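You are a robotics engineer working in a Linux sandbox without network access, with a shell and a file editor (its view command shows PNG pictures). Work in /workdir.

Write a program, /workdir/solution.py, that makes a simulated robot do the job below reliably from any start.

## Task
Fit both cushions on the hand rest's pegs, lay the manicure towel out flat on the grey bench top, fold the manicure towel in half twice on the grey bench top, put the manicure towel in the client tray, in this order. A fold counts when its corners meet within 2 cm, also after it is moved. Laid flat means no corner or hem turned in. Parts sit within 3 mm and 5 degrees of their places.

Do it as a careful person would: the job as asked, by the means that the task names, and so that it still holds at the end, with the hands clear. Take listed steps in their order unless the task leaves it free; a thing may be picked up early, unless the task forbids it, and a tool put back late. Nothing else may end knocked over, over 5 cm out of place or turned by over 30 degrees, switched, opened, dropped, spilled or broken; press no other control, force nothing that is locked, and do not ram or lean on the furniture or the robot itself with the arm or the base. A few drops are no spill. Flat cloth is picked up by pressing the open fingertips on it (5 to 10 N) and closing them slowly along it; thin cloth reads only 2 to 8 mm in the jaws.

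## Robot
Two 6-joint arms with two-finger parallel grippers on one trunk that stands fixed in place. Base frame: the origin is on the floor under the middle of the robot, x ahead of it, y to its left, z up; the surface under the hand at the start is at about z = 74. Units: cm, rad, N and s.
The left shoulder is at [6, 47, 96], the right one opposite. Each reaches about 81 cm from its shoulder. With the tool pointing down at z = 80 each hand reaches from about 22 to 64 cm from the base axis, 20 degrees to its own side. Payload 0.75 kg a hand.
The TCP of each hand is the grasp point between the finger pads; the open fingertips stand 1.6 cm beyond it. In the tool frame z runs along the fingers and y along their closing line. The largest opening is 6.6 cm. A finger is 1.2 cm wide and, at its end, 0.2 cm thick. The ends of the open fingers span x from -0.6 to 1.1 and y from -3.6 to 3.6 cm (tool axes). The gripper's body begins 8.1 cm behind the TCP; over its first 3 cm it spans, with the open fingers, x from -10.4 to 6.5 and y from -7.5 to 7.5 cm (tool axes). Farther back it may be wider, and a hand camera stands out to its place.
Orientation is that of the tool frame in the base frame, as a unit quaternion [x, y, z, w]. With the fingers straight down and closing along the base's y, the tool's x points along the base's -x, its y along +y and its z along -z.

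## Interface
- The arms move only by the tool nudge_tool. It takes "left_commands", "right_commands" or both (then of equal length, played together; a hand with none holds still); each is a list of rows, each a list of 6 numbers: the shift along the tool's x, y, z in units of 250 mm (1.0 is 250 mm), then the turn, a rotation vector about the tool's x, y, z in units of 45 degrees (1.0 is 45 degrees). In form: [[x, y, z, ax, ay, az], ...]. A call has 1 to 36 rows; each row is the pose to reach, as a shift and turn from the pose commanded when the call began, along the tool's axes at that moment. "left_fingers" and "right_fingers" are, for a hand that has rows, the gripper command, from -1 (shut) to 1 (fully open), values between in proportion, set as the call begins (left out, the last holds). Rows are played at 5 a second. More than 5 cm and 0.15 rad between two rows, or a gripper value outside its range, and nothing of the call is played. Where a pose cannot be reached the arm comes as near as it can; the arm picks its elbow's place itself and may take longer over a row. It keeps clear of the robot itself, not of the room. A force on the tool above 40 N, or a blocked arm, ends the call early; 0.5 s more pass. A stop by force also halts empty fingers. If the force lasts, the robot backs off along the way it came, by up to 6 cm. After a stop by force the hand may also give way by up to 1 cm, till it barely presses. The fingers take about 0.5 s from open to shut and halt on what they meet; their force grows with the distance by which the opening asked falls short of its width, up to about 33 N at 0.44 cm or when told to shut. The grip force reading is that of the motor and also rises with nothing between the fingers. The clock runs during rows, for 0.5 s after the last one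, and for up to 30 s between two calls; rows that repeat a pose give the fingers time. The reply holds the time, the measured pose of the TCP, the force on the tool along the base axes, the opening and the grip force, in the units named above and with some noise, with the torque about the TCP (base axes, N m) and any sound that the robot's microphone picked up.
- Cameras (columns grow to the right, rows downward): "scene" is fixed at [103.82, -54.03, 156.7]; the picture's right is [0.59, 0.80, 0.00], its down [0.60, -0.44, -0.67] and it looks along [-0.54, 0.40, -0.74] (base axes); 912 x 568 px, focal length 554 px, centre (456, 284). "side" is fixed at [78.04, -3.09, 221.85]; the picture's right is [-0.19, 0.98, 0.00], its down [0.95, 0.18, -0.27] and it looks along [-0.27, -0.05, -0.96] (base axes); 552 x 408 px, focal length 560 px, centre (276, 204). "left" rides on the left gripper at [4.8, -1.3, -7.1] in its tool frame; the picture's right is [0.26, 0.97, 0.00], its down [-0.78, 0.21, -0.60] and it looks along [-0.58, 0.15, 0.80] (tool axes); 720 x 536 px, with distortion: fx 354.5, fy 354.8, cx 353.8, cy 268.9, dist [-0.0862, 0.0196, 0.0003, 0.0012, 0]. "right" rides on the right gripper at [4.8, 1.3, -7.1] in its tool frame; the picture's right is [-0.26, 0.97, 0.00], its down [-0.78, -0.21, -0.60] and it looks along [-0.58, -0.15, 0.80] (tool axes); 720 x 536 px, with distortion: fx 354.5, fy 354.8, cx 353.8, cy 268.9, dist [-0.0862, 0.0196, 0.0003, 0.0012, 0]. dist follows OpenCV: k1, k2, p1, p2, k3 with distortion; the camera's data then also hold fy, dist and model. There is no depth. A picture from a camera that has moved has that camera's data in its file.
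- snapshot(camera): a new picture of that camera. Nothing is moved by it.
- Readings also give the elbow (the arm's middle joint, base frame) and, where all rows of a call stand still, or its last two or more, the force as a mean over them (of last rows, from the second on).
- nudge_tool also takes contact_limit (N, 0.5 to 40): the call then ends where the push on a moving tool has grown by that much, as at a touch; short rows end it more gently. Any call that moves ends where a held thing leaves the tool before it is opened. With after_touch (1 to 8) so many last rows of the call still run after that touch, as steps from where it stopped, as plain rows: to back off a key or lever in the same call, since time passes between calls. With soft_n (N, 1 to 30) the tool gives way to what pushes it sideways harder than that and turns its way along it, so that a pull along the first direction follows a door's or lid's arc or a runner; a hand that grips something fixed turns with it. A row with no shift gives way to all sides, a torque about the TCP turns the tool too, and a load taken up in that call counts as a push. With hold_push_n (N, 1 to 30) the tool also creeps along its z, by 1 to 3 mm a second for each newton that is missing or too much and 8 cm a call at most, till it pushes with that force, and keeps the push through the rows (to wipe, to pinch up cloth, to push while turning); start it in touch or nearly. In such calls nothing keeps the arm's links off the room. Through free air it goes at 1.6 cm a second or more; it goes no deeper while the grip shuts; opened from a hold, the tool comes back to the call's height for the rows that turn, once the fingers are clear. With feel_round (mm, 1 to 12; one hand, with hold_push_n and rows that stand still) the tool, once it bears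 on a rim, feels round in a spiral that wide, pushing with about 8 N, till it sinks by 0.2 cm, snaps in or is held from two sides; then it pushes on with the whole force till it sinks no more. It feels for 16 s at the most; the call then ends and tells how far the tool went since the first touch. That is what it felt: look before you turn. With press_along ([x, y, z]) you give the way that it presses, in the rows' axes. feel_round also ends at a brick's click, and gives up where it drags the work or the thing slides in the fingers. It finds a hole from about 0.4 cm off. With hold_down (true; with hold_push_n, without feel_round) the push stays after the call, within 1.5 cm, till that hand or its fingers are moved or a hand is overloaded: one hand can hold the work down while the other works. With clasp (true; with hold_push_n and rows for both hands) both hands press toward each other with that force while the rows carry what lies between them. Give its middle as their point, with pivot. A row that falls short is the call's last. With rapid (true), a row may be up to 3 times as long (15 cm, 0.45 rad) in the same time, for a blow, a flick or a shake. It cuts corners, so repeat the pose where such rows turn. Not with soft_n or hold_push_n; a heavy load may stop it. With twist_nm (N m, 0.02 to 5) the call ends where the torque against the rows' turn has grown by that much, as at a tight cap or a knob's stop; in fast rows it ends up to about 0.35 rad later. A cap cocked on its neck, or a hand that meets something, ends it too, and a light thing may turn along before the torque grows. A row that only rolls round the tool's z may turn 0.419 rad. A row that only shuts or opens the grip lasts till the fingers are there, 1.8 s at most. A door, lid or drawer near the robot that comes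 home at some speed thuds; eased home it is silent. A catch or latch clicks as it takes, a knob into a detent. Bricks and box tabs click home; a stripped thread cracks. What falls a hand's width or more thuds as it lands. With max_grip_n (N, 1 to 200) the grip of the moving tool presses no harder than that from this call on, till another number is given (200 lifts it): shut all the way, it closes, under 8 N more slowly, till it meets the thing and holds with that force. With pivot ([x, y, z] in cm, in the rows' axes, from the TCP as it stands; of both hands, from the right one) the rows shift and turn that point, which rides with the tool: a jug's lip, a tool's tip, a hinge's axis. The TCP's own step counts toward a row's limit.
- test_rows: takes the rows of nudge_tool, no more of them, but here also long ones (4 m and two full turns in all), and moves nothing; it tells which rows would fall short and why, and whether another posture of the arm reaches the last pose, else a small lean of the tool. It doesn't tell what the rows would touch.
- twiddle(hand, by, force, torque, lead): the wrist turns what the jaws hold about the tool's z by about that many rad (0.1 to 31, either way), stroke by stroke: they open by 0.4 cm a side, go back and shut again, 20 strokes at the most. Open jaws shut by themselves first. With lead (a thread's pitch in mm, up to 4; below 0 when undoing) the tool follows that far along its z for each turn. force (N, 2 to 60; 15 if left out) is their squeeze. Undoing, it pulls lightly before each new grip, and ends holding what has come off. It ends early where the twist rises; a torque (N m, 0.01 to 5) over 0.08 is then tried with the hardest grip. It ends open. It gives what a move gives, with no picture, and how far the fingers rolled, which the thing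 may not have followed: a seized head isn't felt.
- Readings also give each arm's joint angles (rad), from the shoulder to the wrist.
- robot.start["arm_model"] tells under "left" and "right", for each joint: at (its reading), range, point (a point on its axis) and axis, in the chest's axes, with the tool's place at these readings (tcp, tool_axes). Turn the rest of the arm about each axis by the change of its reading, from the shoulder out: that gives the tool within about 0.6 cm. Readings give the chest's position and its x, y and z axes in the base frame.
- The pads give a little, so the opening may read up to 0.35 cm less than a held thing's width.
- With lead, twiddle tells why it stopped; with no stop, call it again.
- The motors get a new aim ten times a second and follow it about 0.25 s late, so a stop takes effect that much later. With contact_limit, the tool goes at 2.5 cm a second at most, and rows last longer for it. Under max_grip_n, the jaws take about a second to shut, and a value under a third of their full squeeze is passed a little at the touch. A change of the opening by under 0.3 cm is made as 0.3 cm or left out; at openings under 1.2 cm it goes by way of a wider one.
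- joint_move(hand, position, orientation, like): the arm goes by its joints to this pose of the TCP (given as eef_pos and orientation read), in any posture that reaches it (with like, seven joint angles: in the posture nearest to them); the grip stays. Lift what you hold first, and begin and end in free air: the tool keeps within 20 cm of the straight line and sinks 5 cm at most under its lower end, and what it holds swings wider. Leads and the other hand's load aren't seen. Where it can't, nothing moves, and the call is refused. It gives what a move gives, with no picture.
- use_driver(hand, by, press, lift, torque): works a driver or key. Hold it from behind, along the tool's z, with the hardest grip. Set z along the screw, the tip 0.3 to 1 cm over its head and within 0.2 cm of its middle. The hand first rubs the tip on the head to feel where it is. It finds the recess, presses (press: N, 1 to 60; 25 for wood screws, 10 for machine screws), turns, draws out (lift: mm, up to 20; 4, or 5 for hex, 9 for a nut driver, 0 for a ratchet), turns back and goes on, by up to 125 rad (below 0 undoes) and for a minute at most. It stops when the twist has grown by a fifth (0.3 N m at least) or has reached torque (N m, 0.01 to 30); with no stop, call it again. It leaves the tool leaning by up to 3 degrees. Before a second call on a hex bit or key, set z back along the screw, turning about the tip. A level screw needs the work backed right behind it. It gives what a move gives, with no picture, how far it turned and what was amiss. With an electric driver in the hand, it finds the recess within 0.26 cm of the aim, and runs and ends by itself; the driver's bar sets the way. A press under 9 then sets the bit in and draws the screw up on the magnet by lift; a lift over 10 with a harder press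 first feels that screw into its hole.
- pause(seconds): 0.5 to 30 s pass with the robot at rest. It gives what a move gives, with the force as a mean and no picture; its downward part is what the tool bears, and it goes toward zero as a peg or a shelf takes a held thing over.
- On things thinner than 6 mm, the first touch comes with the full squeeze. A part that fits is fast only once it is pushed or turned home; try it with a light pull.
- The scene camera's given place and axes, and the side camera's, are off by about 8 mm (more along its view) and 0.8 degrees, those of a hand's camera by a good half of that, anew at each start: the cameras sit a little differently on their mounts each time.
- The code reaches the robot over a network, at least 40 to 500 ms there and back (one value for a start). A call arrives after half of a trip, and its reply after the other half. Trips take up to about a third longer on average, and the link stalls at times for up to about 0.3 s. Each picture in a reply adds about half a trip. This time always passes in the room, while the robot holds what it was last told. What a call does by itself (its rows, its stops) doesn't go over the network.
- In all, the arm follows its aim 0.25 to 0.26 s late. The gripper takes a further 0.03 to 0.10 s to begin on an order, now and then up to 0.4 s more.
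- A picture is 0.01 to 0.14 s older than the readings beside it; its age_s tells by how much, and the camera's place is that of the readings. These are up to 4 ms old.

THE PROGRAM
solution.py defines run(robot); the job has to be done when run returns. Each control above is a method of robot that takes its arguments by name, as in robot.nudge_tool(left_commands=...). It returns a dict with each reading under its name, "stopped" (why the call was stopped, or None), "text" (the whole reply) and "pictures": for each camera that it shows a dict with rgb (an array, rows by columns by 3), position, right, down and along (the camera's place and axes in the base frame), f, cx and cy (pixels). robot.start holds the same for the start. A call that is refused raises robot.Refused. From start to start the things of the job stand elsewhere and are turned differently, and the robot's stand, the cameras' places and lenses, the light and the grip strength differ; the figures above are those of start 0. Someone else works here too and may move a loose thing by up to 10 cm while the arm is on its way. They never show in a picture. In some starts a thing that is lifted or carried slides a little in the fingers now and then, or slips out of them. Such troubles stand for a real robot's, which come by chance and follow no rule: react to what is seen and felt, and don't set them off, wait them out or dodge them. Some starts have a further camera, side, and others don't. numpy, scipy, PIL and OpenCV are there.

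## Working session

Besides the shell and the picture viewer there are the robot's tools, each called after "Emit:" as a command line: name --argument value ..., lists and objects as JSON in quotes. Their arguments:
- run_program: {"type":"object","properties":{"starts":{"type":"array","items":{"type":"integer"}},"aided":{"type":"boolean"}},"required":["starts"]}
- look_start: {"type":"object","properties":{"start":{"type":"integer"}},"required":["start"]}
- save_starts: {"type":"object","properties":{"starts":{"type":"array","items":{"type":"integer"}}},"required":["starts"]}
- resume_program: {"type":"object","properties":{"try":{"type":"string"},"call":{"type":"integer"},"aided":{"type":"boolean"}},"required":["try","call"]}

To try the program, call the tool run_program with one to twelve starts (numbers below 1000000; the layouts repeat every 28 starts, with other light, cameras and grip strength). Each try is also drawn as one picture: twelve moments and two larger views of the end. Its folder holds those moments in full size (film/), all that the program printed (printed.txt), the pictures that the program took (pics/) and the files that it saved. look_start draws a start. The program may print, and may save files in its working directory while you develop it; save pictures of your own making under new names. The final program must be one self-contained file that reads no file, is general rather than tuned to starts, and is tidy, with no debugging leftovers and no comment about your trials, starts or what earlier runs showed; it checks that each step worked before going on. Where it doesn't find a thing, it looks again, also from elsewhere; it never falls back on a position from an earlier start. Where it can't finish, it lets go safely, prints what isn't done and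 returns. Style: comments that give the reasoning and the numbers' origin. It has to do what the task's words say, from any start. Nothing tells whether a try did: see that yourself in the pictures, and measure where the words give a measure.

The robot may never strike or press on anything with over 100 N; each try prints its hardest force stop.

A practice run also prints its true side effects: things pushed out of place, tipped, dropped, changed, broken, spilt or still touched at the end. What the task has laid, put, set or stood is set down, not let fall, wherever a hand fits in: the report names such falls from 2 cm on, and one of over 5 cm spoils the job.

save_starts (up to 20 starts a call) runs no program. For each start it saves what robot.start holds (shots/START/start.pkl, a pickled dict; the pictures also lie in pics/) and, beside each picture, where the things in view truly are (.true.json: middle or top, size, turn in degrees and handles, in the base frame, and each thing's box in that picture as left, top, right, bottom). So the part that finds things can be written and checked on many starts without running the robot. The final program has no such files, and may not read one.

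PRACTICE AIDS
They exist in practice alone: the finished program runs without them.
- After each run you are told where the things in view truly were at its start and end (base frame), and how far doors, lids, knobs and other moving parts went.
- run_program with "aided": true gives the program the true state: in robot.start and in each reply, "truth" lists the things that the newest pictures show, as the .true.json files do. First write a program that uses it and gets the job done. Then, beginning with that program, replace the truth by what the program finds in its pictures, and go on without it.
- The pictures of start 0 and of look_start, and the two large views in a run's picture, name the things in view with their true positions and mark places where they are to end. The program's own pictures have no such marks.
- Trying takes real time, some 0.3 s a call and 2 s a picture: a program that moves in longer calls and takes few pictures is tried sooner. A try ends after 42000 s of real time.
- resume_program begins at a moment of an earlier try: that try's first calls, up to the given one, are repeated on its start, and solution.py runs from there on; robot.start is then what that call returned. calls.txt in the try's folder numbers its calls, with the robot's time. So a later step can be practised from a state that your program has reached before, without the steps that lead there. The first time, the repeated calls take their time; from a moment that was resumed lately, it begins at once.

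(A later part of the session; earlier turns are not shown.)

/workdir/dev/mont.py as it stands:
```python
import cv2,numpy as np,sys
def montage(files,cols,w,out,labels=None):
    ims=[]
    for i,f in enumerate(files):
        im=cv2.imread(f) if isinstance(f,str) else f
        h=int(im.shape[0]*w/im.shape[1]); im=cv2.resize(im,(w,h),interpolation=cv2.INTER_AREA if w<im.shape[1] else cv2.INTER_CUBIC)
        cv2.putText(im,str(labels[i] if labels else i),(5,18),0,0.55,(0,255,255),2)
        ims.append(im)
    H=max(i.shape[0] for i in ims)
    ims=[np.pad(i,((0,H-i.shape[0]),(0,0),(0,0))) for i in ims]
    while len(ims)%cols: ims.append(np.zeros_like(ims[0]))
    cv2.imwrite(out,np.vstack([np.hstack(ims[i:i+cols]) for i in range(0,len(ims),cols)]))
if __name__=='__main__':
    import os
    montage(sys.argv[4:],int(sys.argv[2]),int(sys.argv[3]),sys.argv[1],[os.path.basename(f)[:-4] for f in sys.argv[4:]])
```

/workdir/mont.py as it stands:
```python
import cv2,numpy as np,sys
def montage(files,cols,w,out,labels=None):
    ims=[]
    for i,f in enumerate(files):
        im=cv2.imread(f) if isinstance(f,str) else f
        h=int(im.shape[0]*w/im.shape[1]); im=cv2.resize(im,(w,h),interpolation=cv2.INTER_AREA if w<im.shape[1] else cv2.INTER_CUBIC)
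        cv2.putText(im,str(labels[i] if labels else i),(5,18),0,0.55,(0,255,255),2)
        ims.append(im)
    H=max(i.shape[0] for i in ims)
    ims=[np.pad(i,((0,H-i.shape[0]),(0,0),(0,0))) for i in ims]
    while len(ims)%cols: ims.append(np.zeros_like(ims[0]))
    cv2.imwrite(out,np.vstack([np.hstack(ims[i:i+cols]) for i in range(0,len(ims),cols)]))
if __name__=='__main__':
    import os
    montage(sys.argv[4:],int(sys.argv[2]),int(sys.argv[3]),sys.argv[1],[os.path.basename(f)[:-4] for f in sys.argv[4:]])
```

View /workdir/v/a.png

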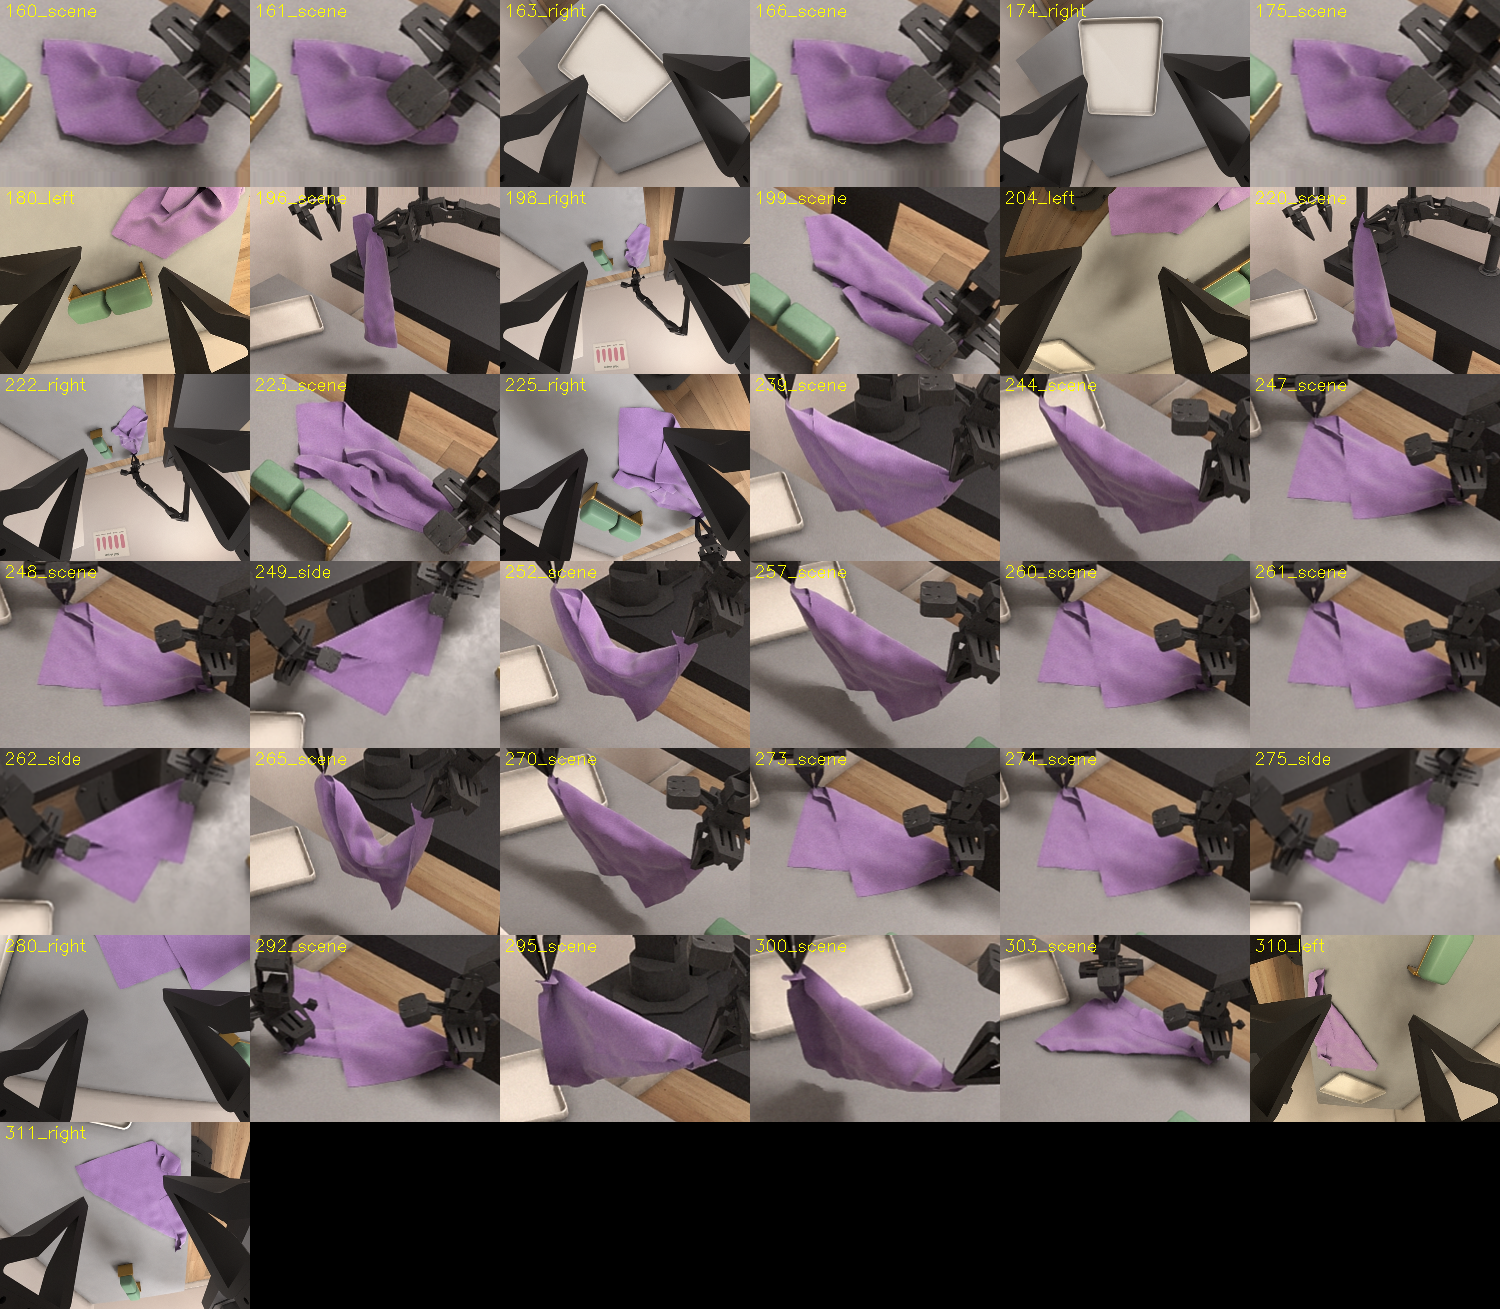

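```bash
cd /workdir; cat src/20_geometry.py | sed -n 1,110p; cat src/75_room.py
```

```text
# ---------------------------------------------------------------- geometry

UP = np.array([0.0, 0.0, 1.0])


class Pose(namedtuple("Pose", "p R")):
    """A place and a rotation matrix."""

    def __matmul__(self, other):
        return Pose(self.p + self.R @ other.p, self.R @ other.R)

    def inverse(self):
        return Pose(-self.R.T @ self.p, self.R.T)

    def apply(self, points):
        return np.asarray(points, float) @ self.R.T + self.p

    def shifted(self, by):
        return Pose(self.p + by, self.R)

    def towards(self, other, share):
        turn = rotvec(self.R.T @ other.R)
        return Pose(self.p + share * (other.p - self.p), self.R @ rotation(share * turn))


def rotation(vector):
    return cv2.Rodrigues(np.asarray(vector, float))[0]


def rotvec(matrix):
    return Rotation.from_matrix(matrix).as_rotvec()


def about_y(angle):
    c, s = np.cos(angle), np.sin(angle)
    return np.array([[c, 0, s], [0, 1, 0], [-s, 0, c]])


def about_z(angle):
    c, s = np.cos(angle), np.sin(angle)
    return np.array([[c, -s, 0], [s, c, 0], [0, 0, 1]])


def small_pose(six):
    """The pose given by a shift and a rotation vector."""
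    return Pose(np.asarray(six[:3], float), rotation(six[3:]))


def flat_pose(place, z=BENCH_Z):
    """The pose of a thing that stands at (x, y, yaw)."""
    return Pose(np.array([place[0], place[1], z]), about_z(place[2]))


def tool_axes(heading, lean=0.0):
    """Fingers down, then leaning by `lean` toward `heading`, the way the hand camera looks.

    The closing line stays level, so both fingertips meet a level surface together.
    """
    return about_z(heading) @ about_y(np.pi - lean)


def tip_pose(point, axes):
    """The TCP pose that puts the middle between the fingertips at a point."""
    return Pose(np.asarray(point, float) - axes @ TIP, axes)


def at_height(xy, height):
    return np.array([xy[0], xy[1], BENCH_Z + height])


def norm(vector):
    return np.linalg.norm(vector, axis=-1)


def unit(vector):
    return vector / np.maximum(norm(vector), 1e-9)[..., None]


def direction(angle):
    return np.array([np.cos(angle), np.sin(angle)])


def angle_of(vector):
    return np.arctan2(vector[1], vector[0])


def wrap(angle, period=2 * np.pi):
    return (angle + period / 2) % period - period / 2


def grid(*axes):
    return np.stack(np.meshgrid(*axes, indexing="ij"), -1).reshape(-1, len(axes)).astype(float)


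def box_distance(points, half):
    """Signed distance of points from a box round the origin."""
    beyond = np.abs(points) - half
    return norm(np.maximum(beyond, 0)) + np.minimum(beyond.max(-1), 0)


def hull_distance(corners, points):
    """Signed distance of 2-D points from the convex hull of some corners."""
    hull = corners[cv2.convexHull(corners.astype(np.float32), returnPoints=False)[:, 0]]
    edges = np.roll(hull, -1, 0) - hull
    normals = unit(np.c_[edges[:, 1], -edges[:, 0]])
    return (points @ normals.T - (hull * normals).sum(1)).max(1)


def robust_fit(groups, values, priors, scales, rounds=6):
    """Gauss-Newton fit with Cauchy weights; changes the blocks named in `priors`.
# ---------------------------------------------------------------- the tray and the free space

def rectangle(half, count):
    """Points along the four sides of a rectangle, short of its corners, and their outward normals."""
    normals = np.array([[1.0, 0], [0, 1], [-1, 0], [0, -1]])[:, None]
    along = np.linspace(-0.8, 0.8, count)[:, None] * normals[..., ::-1]
    return (normals + along) * half, normals + 0 * along


def placed(place, points):
    """Points of a thing's own plan, put where it stands."""
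    return points @ about_z(place[2])[:2, :2].T + place[:2]


def unplaced(place, points):
    return (points - place[:2]) @ about_z(place[2])[:2, :2]


def light_at(view, points, height):
    """The log brightness at places over the bench; nan where they are hidden or out of view."""
    heights = np.full(points.shape[:-1] + (1,), BENCH_Z + height)
    pixels, seen = view.pixels(np.concatenate([points, heights], -1))
    light = sample(view.brightness, pixels)
    return np.where(seen & (light > DARK), np.log(light + 1), np.nan)


def spot_tray(view):
    """The place where a rectangle of the tray's size is brighter inside on all sides, or None."""
    low, high = SEARCH_AREA[0] - 20, SEARCH_AREA[1] + 20
    xs, ys = np.arange(low[0], high[0], 0.5), np.arange(low[1], high[1], 0.5)
    light = light_at(view, grid(xs, ys).reshape(len(xs), len(ys), 2), TRAY_RIM / 2)
    middles = grid(*[np.arange(a, b) for a, b in zip(*SEARCH_AREA)])
    rim, outward = rectangle(TRAY_HALF, 7)
    best = (0.3, None)  # the tray's inside is some 40 % brighter than the bench
    for yaw in np.radians(np.arange(0, 180, 6)):
        cells = [2 * (middles[:, None, None] + placed([0, 0, yaw], rim + by * outward) - low) + 0.5
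                 for by in (-2.2, 1.5)]
        inside, outside = (light[tuple(np.moveaxis(c.astype(int), -1, 0))] for c in cells)
        sides = np.nan_to_num(np.clip(inside - outside, -0.4, 0.4)).mean(-1)
        scores = sides.mean(-1) + sides.min(-1)
        if scores.max() > best[0]:
            best = (scores.max(), np.r_[middles[scores.argmax()], yaw])
    return best[1]


def measure_tray(view, place):
    """The tray's place by its rim, seen from over it; None if the rim is not near `place`."""
    rim, outward = (a.reshape(-1, 2) for a in rectangle(TRAY_HALF, 25))
    values = {"tray": np.array(place)}
    for reach in (3.0, 1.2, 0.8):
        steps = np.arange(-reach, reach, 0.1)
        points = placed(values["tray"], rim[:, None] + steps[:, None] * outward[:, None])
        light = light_at(view, points, TRAY_RIM)
        fall = np.nan_to_num(light[:, :-4] - light[:, 4:])
        edge = points[np.arange(len(rim)), fall.argmax(1) + 2][fall.max(1) > 0.15]
        if len(edge) < 35:
            return None

        def misfit(values, scale):
            return box_distance(unplaced(values["tray"], edge), TRAY_HALF)
        robust_fit([(["tray"], misfit)], values, {"tray": (place, PLACE_PRIOR)}, (reach / 2, 0.2))
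    log("tray", values["tray"], len(edge), np.percentile(np.abs(misfit(values, 1)), [50, 75]))  # DEBUG
    return values["tray"] if np.median(np.abs(misfit(values, 1))) < 0.4 else None


def find_tray(rig, expected=None):
    """Spot the tray, unless its place is roughly known, and measure it from the right hand."""
    for place in chain([expected], map(spot_tray, views_from_anywhere(rig))):
        if place is None:
            continue
        middle = at_height(place, 0)
        heading = bearing(rig, "right", middle)
        rig.rise(["right"], 14)
        poses = (rig.gaze("right", middle + np.r_[ahead * direction(heading), 0], heading, lean, 40)
                 for ahead, lean in ((8, -0.25), (8, -0.1), (4, 0.05), (0, 0.2)))
        pose = max(poses, key=lambda pose: min(rig.arms["right"].ease(pose), 0.5) - (pose.p[0] < 22))
        rig.travel({"right": pose}, grips={"right": MAX_OPENING})
        close = rig.look("right")
        for guess in (spot_tray(close), place):
            measured = None if guess is None else measure_tray(close, guess)
            if measured is not None:
                return measured
    raise Failed("the tray is not to be seen")


def find_bench_edge(rig):
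    """x of the bench's near edge: where the floor, or the robot, gives way to plain grey."""
    xs, ys = np.arange(8, 50, 0.25), np.arange(-30, 31, 2)
    for view in views_from_anywhere(rig):
        pixels, seen = view.pixels(grid(xs, ys, [BENCH_Z]))
        red, blue, light = (sample(a, pixels) for a in (view.red, view.blue, view.brightness))
        grey = seen & (np.abs(red) < 0.06) & (np.abs(blue) < 0.09) & (light > DARK)
        grey &= light > 0.65 * np.median(light[grey]) if grey.any() else False
        grey, seen = (a.reshape(len(xs), len(ys)) for a in (grey, seen))
        step = np.where(grey, 1, -1.0 * seen).mean(1)
        rise = np.correlate(step, np.repeat([-1, 1], 12) / 24, "valid")
        if rise.max() > 0.35:
            return xs[rise.argmax() + 12]
    raise Failed("the bench's edge is not to be seen")


class Room:
    """Where on the bench the towel is worked on, and where the tray is and belongs."""

    def __init__(self, rig):
        self.edge = find_bench_edge(rig)
        rest_x, rest_y = placed(rig.values["rest"], grid([-1, 1], [-1, 1]) * REST_HALF).min(0)
        # The spread towel lies lengthwise near the edge, 1.5 cm short of the rest.  Nearer to
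        # the robot than x = 22 the hands cannot work.
        self.sheet = np.array([max(self.edge + 2, 22), min(rest_y - TOWEL_LONG / 2 - 1.5, -5)])
        # For the second fold a gripper has to fit in before the strip, and both hands have to
        # reach its middle with nearly upright fingers, which they do only round y = -4.
        near = max(self.edge + 1, 29)
        passes_rest = near + TOWEL_SHORT / 2 + 1 < rest_x
        self.strip = np.array([near, -4 if passes_rest else self.sheet[1]])
        # The towel is trailed along the lane between the edge and the rest.
        self.lane = max((self.edge + rest_x) / 2, self.edge + 6, 26)
        # The tray stands clear of the towel, turned the way that the folded towel arrives.
        self.tray_aside = np.array([near + 18, self.sheet[1] - 41, np.radians(-30)])
        self.tray_home = self.tray = None


def tray_change(tray, goal):
    return np.r_[goal[:2] - tray[:2], wrap(goal[2] - tray[2], np.pi)]


def locate_tray(rig, room, expected=None):
    """Measure the tray.  Where somebody else has shifted it, its home shifts with it."""
    tray = find_tray(rig, expected)
    if room.tray_home is None:
        room.tray_home = tray
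    elif room.tray is not None and norm(tray[:2] - room.tray[:2]) > 2:
        room.tray_home = room.tray_home + tray_change(room.tray, tray)
    room.tray = tray


def twist_in_jaws(change, yaw, point):
    """The torque about a point of the tray that sliding it takes, per unit of friction."""
    floor = grid(np.linspace(-0.85, 0.85, 7), np.linspace(-0.8, 0.8, 5)) * TRAY_HALF
    slip = unit(change[:2] @ about_z(yaw)[:2, :2] + change[2] * floor[:, ::-1] * [-1, 1])
    lever = floor - point
    return abs((lever[:, 0] * slip[:, 1] - lever[:, 1] * slip[:, 0]).mean())


def tray_route(rig, tray, goal, cloth):
    """The right hand's poses that slide the tray to a goal, holding it by a wall.

    The jaws pass on little torque, so the grip is chosen where a plain pull does most of the
    turning.  It keeps off `cloth`, the outline of a towel in the tray's own plan.
    """
    arm, options = rig.arms["right"], []
    change = tray_change(tray, goal)
    places = tray + np.linspace(0, 1, 9)[:, None] * change
    for rim, outward in zip(*(a.reshape(-1, 2) for a in rectangle(TRAY_HALF, 5))):
        twist = np.mean([twist_in_jaws(change, place[2], rim) for place in places[::4]])
        ahead = placed([0, 0, places[4, 2]], rim) @ unit(change[:2])
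        gap = norm(cloth - (rim - 1.5 * outward)).min(initial=2.0)
        for turn in (-np.pi / 2, np.pi / 2):
            grip = tip_pose(np.r_[rim - 0.3 * outward, TRAY_FLOOR + 0.7],
                            tool_axes(angle_of(outward) + turn))
            route = [flat_pose(place) @ grip for place in places]
            rolls = [arm.joints(pose)[5] for pose in route]
            ease = min(min(arm.ease(pose), arm.ease(pose.shifted(6 * UP)), (pose.p[0] - 24) / 4)
                       for pose in route)
            score = min(ease, 0.5) - 0.08 * twist + 0.01 * ahead + gap - 0.03 * np.abs(rolls).max()
            options.append((score - 9 * (ease < 0 or np.abs(np.diff(rolls)).max() > 1), route))
            options[-1] += (rim, twist)  # DEBUG
    score, route = max(options, key=lambda option: option[0])[:2]
    log("  route", score, max(options, key=lambda option: option[0])[2:], change)  # DEBUG
    if score < -5:
        raise Failed("the tray is out of reach")
    return route


def slide_tray(rig, room, goal, cloth):
    """Take the tray by a wall and slide it over the bench, unless it is no longer there."""
    route = tray_route(rig, room.tray, goal, cloth)
    rig.rise(["right"], 10)
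    rig.travel({"right": route[0].shifted(6 * UP)}, grips={"right": 2.8}, max_grip_n=33)
    rig.settle("right", route[0].shifted(2 * UP), 0.25)
    spotted = spot_tray(rig.look("scene"))
    log("  spotted", spotted)  # DEBUG
    if spotted is not None and 3.5 < norm(spotted[:2] - room.tray[:2]) < 12:
        locate_tray(rig, room, spotted)
        return
    rig.move("right", route[0], speed=1.0)
    rig.grip("right", 0)
    log("  wall", rig.arms["right"].opening)  # DEBUG
    if rig.arms["right"].opening > 0.05:
        room.tray = None
        rig.move("right", *route[1:], speed=1.5)
        log("  slid", rig.pose("right").p - route[-1].p, np.degrees(rotvec(rig.pose("right").R @ route[-1].R.T)), rig.arms["right"].opening)  # DEBUG
    rig.grip("right", 2.6)
    locate_tray(rig, room, goal if room.tray is None else None)


def move_tray(rig, room, goal, within, cloth=np.zeros((0, 2))):
    """Slide the tray until it is within some cm and 10 degrees of what `goal()` gives."""
    locate_tray(rig, room, room.tray)
    for _ in range(6):
        off = tray_change(room.tray, goal())
        if norm(off[:2]) < within and abs(off[2]) < np.radians(10):
            return
        slide_tray(rig, room, goal(), cloth)
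    raise Failed("the tray does not slide to where it should")
```

```bash
cd /workdir; cat dev/mock2.py; cat dev/ld.py
```

```text
# scripted kinematic check of the whole towel pipeline over the layouts
import sys,os,pickle,glob,json,numpy as np,cv2,inspect,time
from scipy.spatial.transform import Rotation as Ro
os.makedirs('/tmp/mock',exist_ok=True); os.chdir('/tmp/mock')
src=''.join(open(f).read() for f in sorted(glob.glob('/workdir/src/[1-9]*.py')))
def one(s,upper,verbose=False):
    G={'__name__':'sol'}; exec(compile(src,'solution.py','exec'),G); globals().update({k:v for k,v in G.items() if k[0]!='_'})
    st=pickle.load(open(f'/workdir/shots/{s}/start.pkl','rb')); T={}
    for f in glob.glob(f'/workdir/shots/{s}/pics/*.true.json'):
        for t in json.load(open(f))['things']: T[t['name']]=t
    mid=lambda t:np.array(t.get('centre',t.get('middle'))[:2]); 
    rest=np.r_[mid(T['hand rest']),np.pi/2]; x0=round(rest[0]-25)
    T.setdefault('client tray',dict(centre=[x0+20,rest[1]-34.5-33],yaw=20))
    yk=[k for k in T['client tray'] if 'yaw' in k or 'turn' in k][0]
    S=dict(tray=np.r_[mid(T['client tray']),wrap(np.radians(T['client tray'][yk]),np.pi)],heap=mid(T['manicure towel']),n=0); notes={}
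    def note(k,v):
        st_=[f.function for f in inspect.stack(0) if f.filename=='solution.py' and f.function not in('send','play','follow','move','travel','carry','do_towel','spread','<lambda>','<dictcomp>','hold')]
        k=k+' '+'<'.join(st_[:3]); notes[k]=min(notes.get(k,9),v)
    class M:
        Refused=type('Refused',(Exception,),{})
        def __init__(s):
            s.start=st; s.t=0; s.n=0; s.op={'left':6.6,'right':6.6}; s.arm={h:Arm(h,st) for h in s.op}; s.cmd={h:s.arm[h].read for h in s.op}; s.shut={}
        def reply(s):
            r=dict(time=s.t,stopped=None,text='')
            for h in s.op: r.update({h+'_eef_pos':s.cmd[h].p.tolist(),h+'_orientation':Ro.from_matrix(s.cmd[h].R).as_quat().tolist(),h+'_opening':max(s.op[h],.45),h+'_wrist_force':[0,0,0]})
            return r
        def nudge_tool(s,**a):
            s.n+=1; P={}
            for h in s.op:
                rows=a.get(h+'_commands')
                if rows is None: continue
                assert 1<=len(rows)<=36; r=np.array([[0]*6]+rows,float); k=3 if a.get('rapid') else 1
                assert np.linalg.norm(np.diff(r[:,:3],axis=0),axis=1).max()*25<=5*k,('row shift',h)
                Rs=Ro.from_rotvec(r[:,3:]*np.pi/4); assert (Rs[:-1].inv()*Rs[1:]).magnitude().max()<=.15*k,('row turn',h)
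                P[h]=[s.cmd[h]@Pose(x[:3]*25,R.as_matrix()) for x,R in zip(r[1:],Rs[1:])]; n=len(rows)
                if h+'_fingers' in a: s.op[h]=(a[h+'_fingers']+1)*3.3
                q=np.array([s.arm[h].joints(p) for p in [s.cmd[h]]+P[h]])
                if abs(np.diff(q,axis=0)).max()>.5: note('jump '+h,-abs(np.diff(q,axis=0)).max())
                s.cmd[h]=P[h][-1]
                for p in P[h][::2]+P[h][-1:]:
                    e=s.arm[h].ease(p); pts=p.apply(hand_points(s.op[h])); c=clearance(p,s.op[h],[(rest,REST_HALF,8.6)])
                    if e<0.05: note('ease '+h,e)
                    if c<.7: note('rest '+h,c)
                    if pts[:,0].max()>x0+56: note('wall '+h,x0+58-pts[:,0].max())
                    if p.p[0]<21.5: note('trunk '+h,p.p[0]-22)
                    if pts[:56,2].min()<75.5: note('bench '+h,pts[:56,2].min()-74)
            for i in range(0,n,2):
                a_,b_=(P[h][i] if h in P else s.cmd[h] for h in HANDS)
                if norm(a_.p-b_.p)<30:
                    box=grid(np.linspace(-10.4,6.5,6),np.linspace(-7.5,7.5,5),[-8.1,-12]); d=box_distance((a_.inverse()@b_).apply(box)-[-1.95,0,-12],[8.45,7.5,4]).min()
                    if d<1: note('hands',d)
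            s.t+=.2*n+.8; return s.reply()
        def snapshot(s,camera): s.t+=.4; return dict(s.reply(),pictures={camera:None})
    m=M(); rig=Rig(m)
    for h in HANDS: rig.values[h+' joints']*=0
    rig.values['rest']=rest
    class V: camera='scene'
    G['Rig'].look=lambda self,c:(m.snapshot(c),V)[1]
    G.update(log=(print if verbose else lambda *a:0),tw=lambda *a:0,checkpoint=lambda *a,**k:0,start_over=lambda *a:1/0)
    G['find_bench_edge']=lambda rig:x0
    G['spot_tray']=lambda v:S['tray']; G['measure_tray']=lambda v,p:S['tray'].copy()
    tr=G['tray_route']
    def tray_route(rig,tray,goal,cloth): r=tr(rig,tray,goal,cloth); S['tray']=goal.copy(); return r
    G['tray_route']=tray_route
    def spots(v,mg):
        if inspect.stack(0)[2].function=='pinch_heap' and inspect.stack(0)[1].frame.f_locals['hand']=='right': h=S['heap']; S['heap']=np.array([room.lane,-4]); return h+grid([-4,0,4],[-4,0,4])
        return S['heap']+grid([-4,0,4],[-4,0,4])
    G['towel_spots']=spots
    def edge(v,h=0):
        if inspect.stack(0)[1].function=='trail': S['n']+=1; return np.tile(rig.tips('left')[:2]-[1,[0,20,38,43][S['n']]],(30,1))
        return np.zeros((30,2))
    G['towel_edge']=edge; G['find_tip']=lambda p,n,o,w:(n,o); G['fit_patch']=lambda p,pl,h,**k:Patch(np.array(pl),np.array(h),0)
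    G['find_flaps']=lambda rig,v:{h:(rig.tips('left')+rig.tips('right'))[:2]/2+[21.5,8.5*side(h)] for h in HANDS}; G['upper_flap']=lambda *a:upper
    rig.park(); room=Room(rig); t0=time.process_time()
    try: G['put_tray_back'](rig,room,G['do_towel'](rig,room)); rig.park(); res='ok'
    except ZeroDivisionError as e: res='FAILED '+repr(e.__context__)+' '+'<'.join(f.name for f in __import__('traceback').extract_tb(e.__context__.__traceback__)[::-1][:4])
    print(s,upper,'x0',x0,'yb %.0f'%(rest[1]-34.5),res,'sim %.0f calls %d cpu %.0f'%(m.t,m.n,time.process_time()-t0))
    for k,v in notes.items(): print('     %.2f'%v,k)
for a in sys.argv[1:]:
    one(int(a.rstrip('lv')),'left' if 'l' in a else 'right','v' in a)
import sys,pickle,glob,json,os,time
for _f in sorted(glob.glob('/workdir/src/[1-9]*.py')): exec(compile(open(_f).read(),_f,'exec'))
np.set_printoptions(precision=2,suppress=True,linewidth=200)
from mont import montage
def load(f):
    p=json.load(open(f[:-4]+'.json')); p['rgb']=cv2.imread(f)[...,::-1].copy(); return p
def start(s): return pickle.load(open(f'/workdir/shots/{s}/start.pkl','rb'))
def truth(s):
    T=[]
    for f in glob.glob(f'/workdir/shots/{s}/pics/*.true.json'):
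        for t in json.load(open(f))['things']:
            t.pop('box',None)
            if t not in T: T.append(t)
    return T
def bgr(v,g=1): return np.clip(v.rgb*g,0,255).astype(np.uint8)[...,::-1].copy()
def dots(im,u,c,r=1):
    for x in np.atleast_2d(u): 
        if np.all(abs(x)<1e4): cv2.circle(im,tuple(np.round(x).astype(int)),r,c,-1)

def load_run(run,cp='cal'):
    st=pickle.load(open(f'{run}/cp_{cp}.pkl','rb')); rig=Rig.__new__(Rig)
    rig.values=st['values']; rig.greys=st['greys']; rig.fixed_cameras=st['fixed']; rig.priors={}; rig.sightings=[]; rig.arms={}
    rig.__dict__.update(st['more'])
    for h,d in st['arms'].items():
        a=Arm.__new__(Arm); a.__dict__.update({k:(Pose(*v[1:]) if isinstance(v,tuple) and len(v) and isinstance(v[0],str) else v) for k,v in d.items()}); rig.arms[h]=a
    L=pickle.load(open(f'{run}/looks.pkl','rb'))
    fs=sorted((f for f in glob.glob(f'{run}/pics/*.png') if '/000_' not in f),key=lambda f:int(os.path.basename(f).split('_')[0]))
    for l,f in zip(L,fs[-len(L):]): l['file']=f
    return rig,L
def log(*a): pass
def draw(im,view,shape,pose,c):
    for part in shape:
        h=cv2.convexHull((lambda l:(l[:,:2]/np.maximum(l[:,2:],.5)))((view.pose.inverse()@pose).apply(part)).astype(np.float32))[:,0]
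        h=np.concatenate([np.linspace(a,b,12) for a,b in zip(h,np.roll(h,-1,0))])
        u=view.distort(h)*view.focal+view.centre
        cv2.polylines(im,[np.round(u*8).astype(np.int32)],True,c,1,cv2.LINE_AA,3)

def vw(l):
    v=View(l['camera'],load(l['file']),l['grey']); v.pose=Pose(*l['pose'])
    if l['camera'] in HANDS: v.mark_fingers(Pose(*l['hands'][l['camera']]),l['opening'][l['camera']])
    return v
def lift(p,h): return np.c_[p,np.full(len(p),74+h)]
def show(ims,cols,W=1500,f='/workdir/v/a.png'):
    w=W//cols; h=w*ims[0].shape[0]//ims[0].shape[1]; o=[cv2.resize(i,(w,h),interpolation=cv2.INTER_AREA) for i in ims]; o+=[o[0]*0]*(-len(o)%cols)
    cv2.imwrite(f,np.vstack([np.hstack(o[i:i+cols]) for i in range(0,len(o),cols)]))
```

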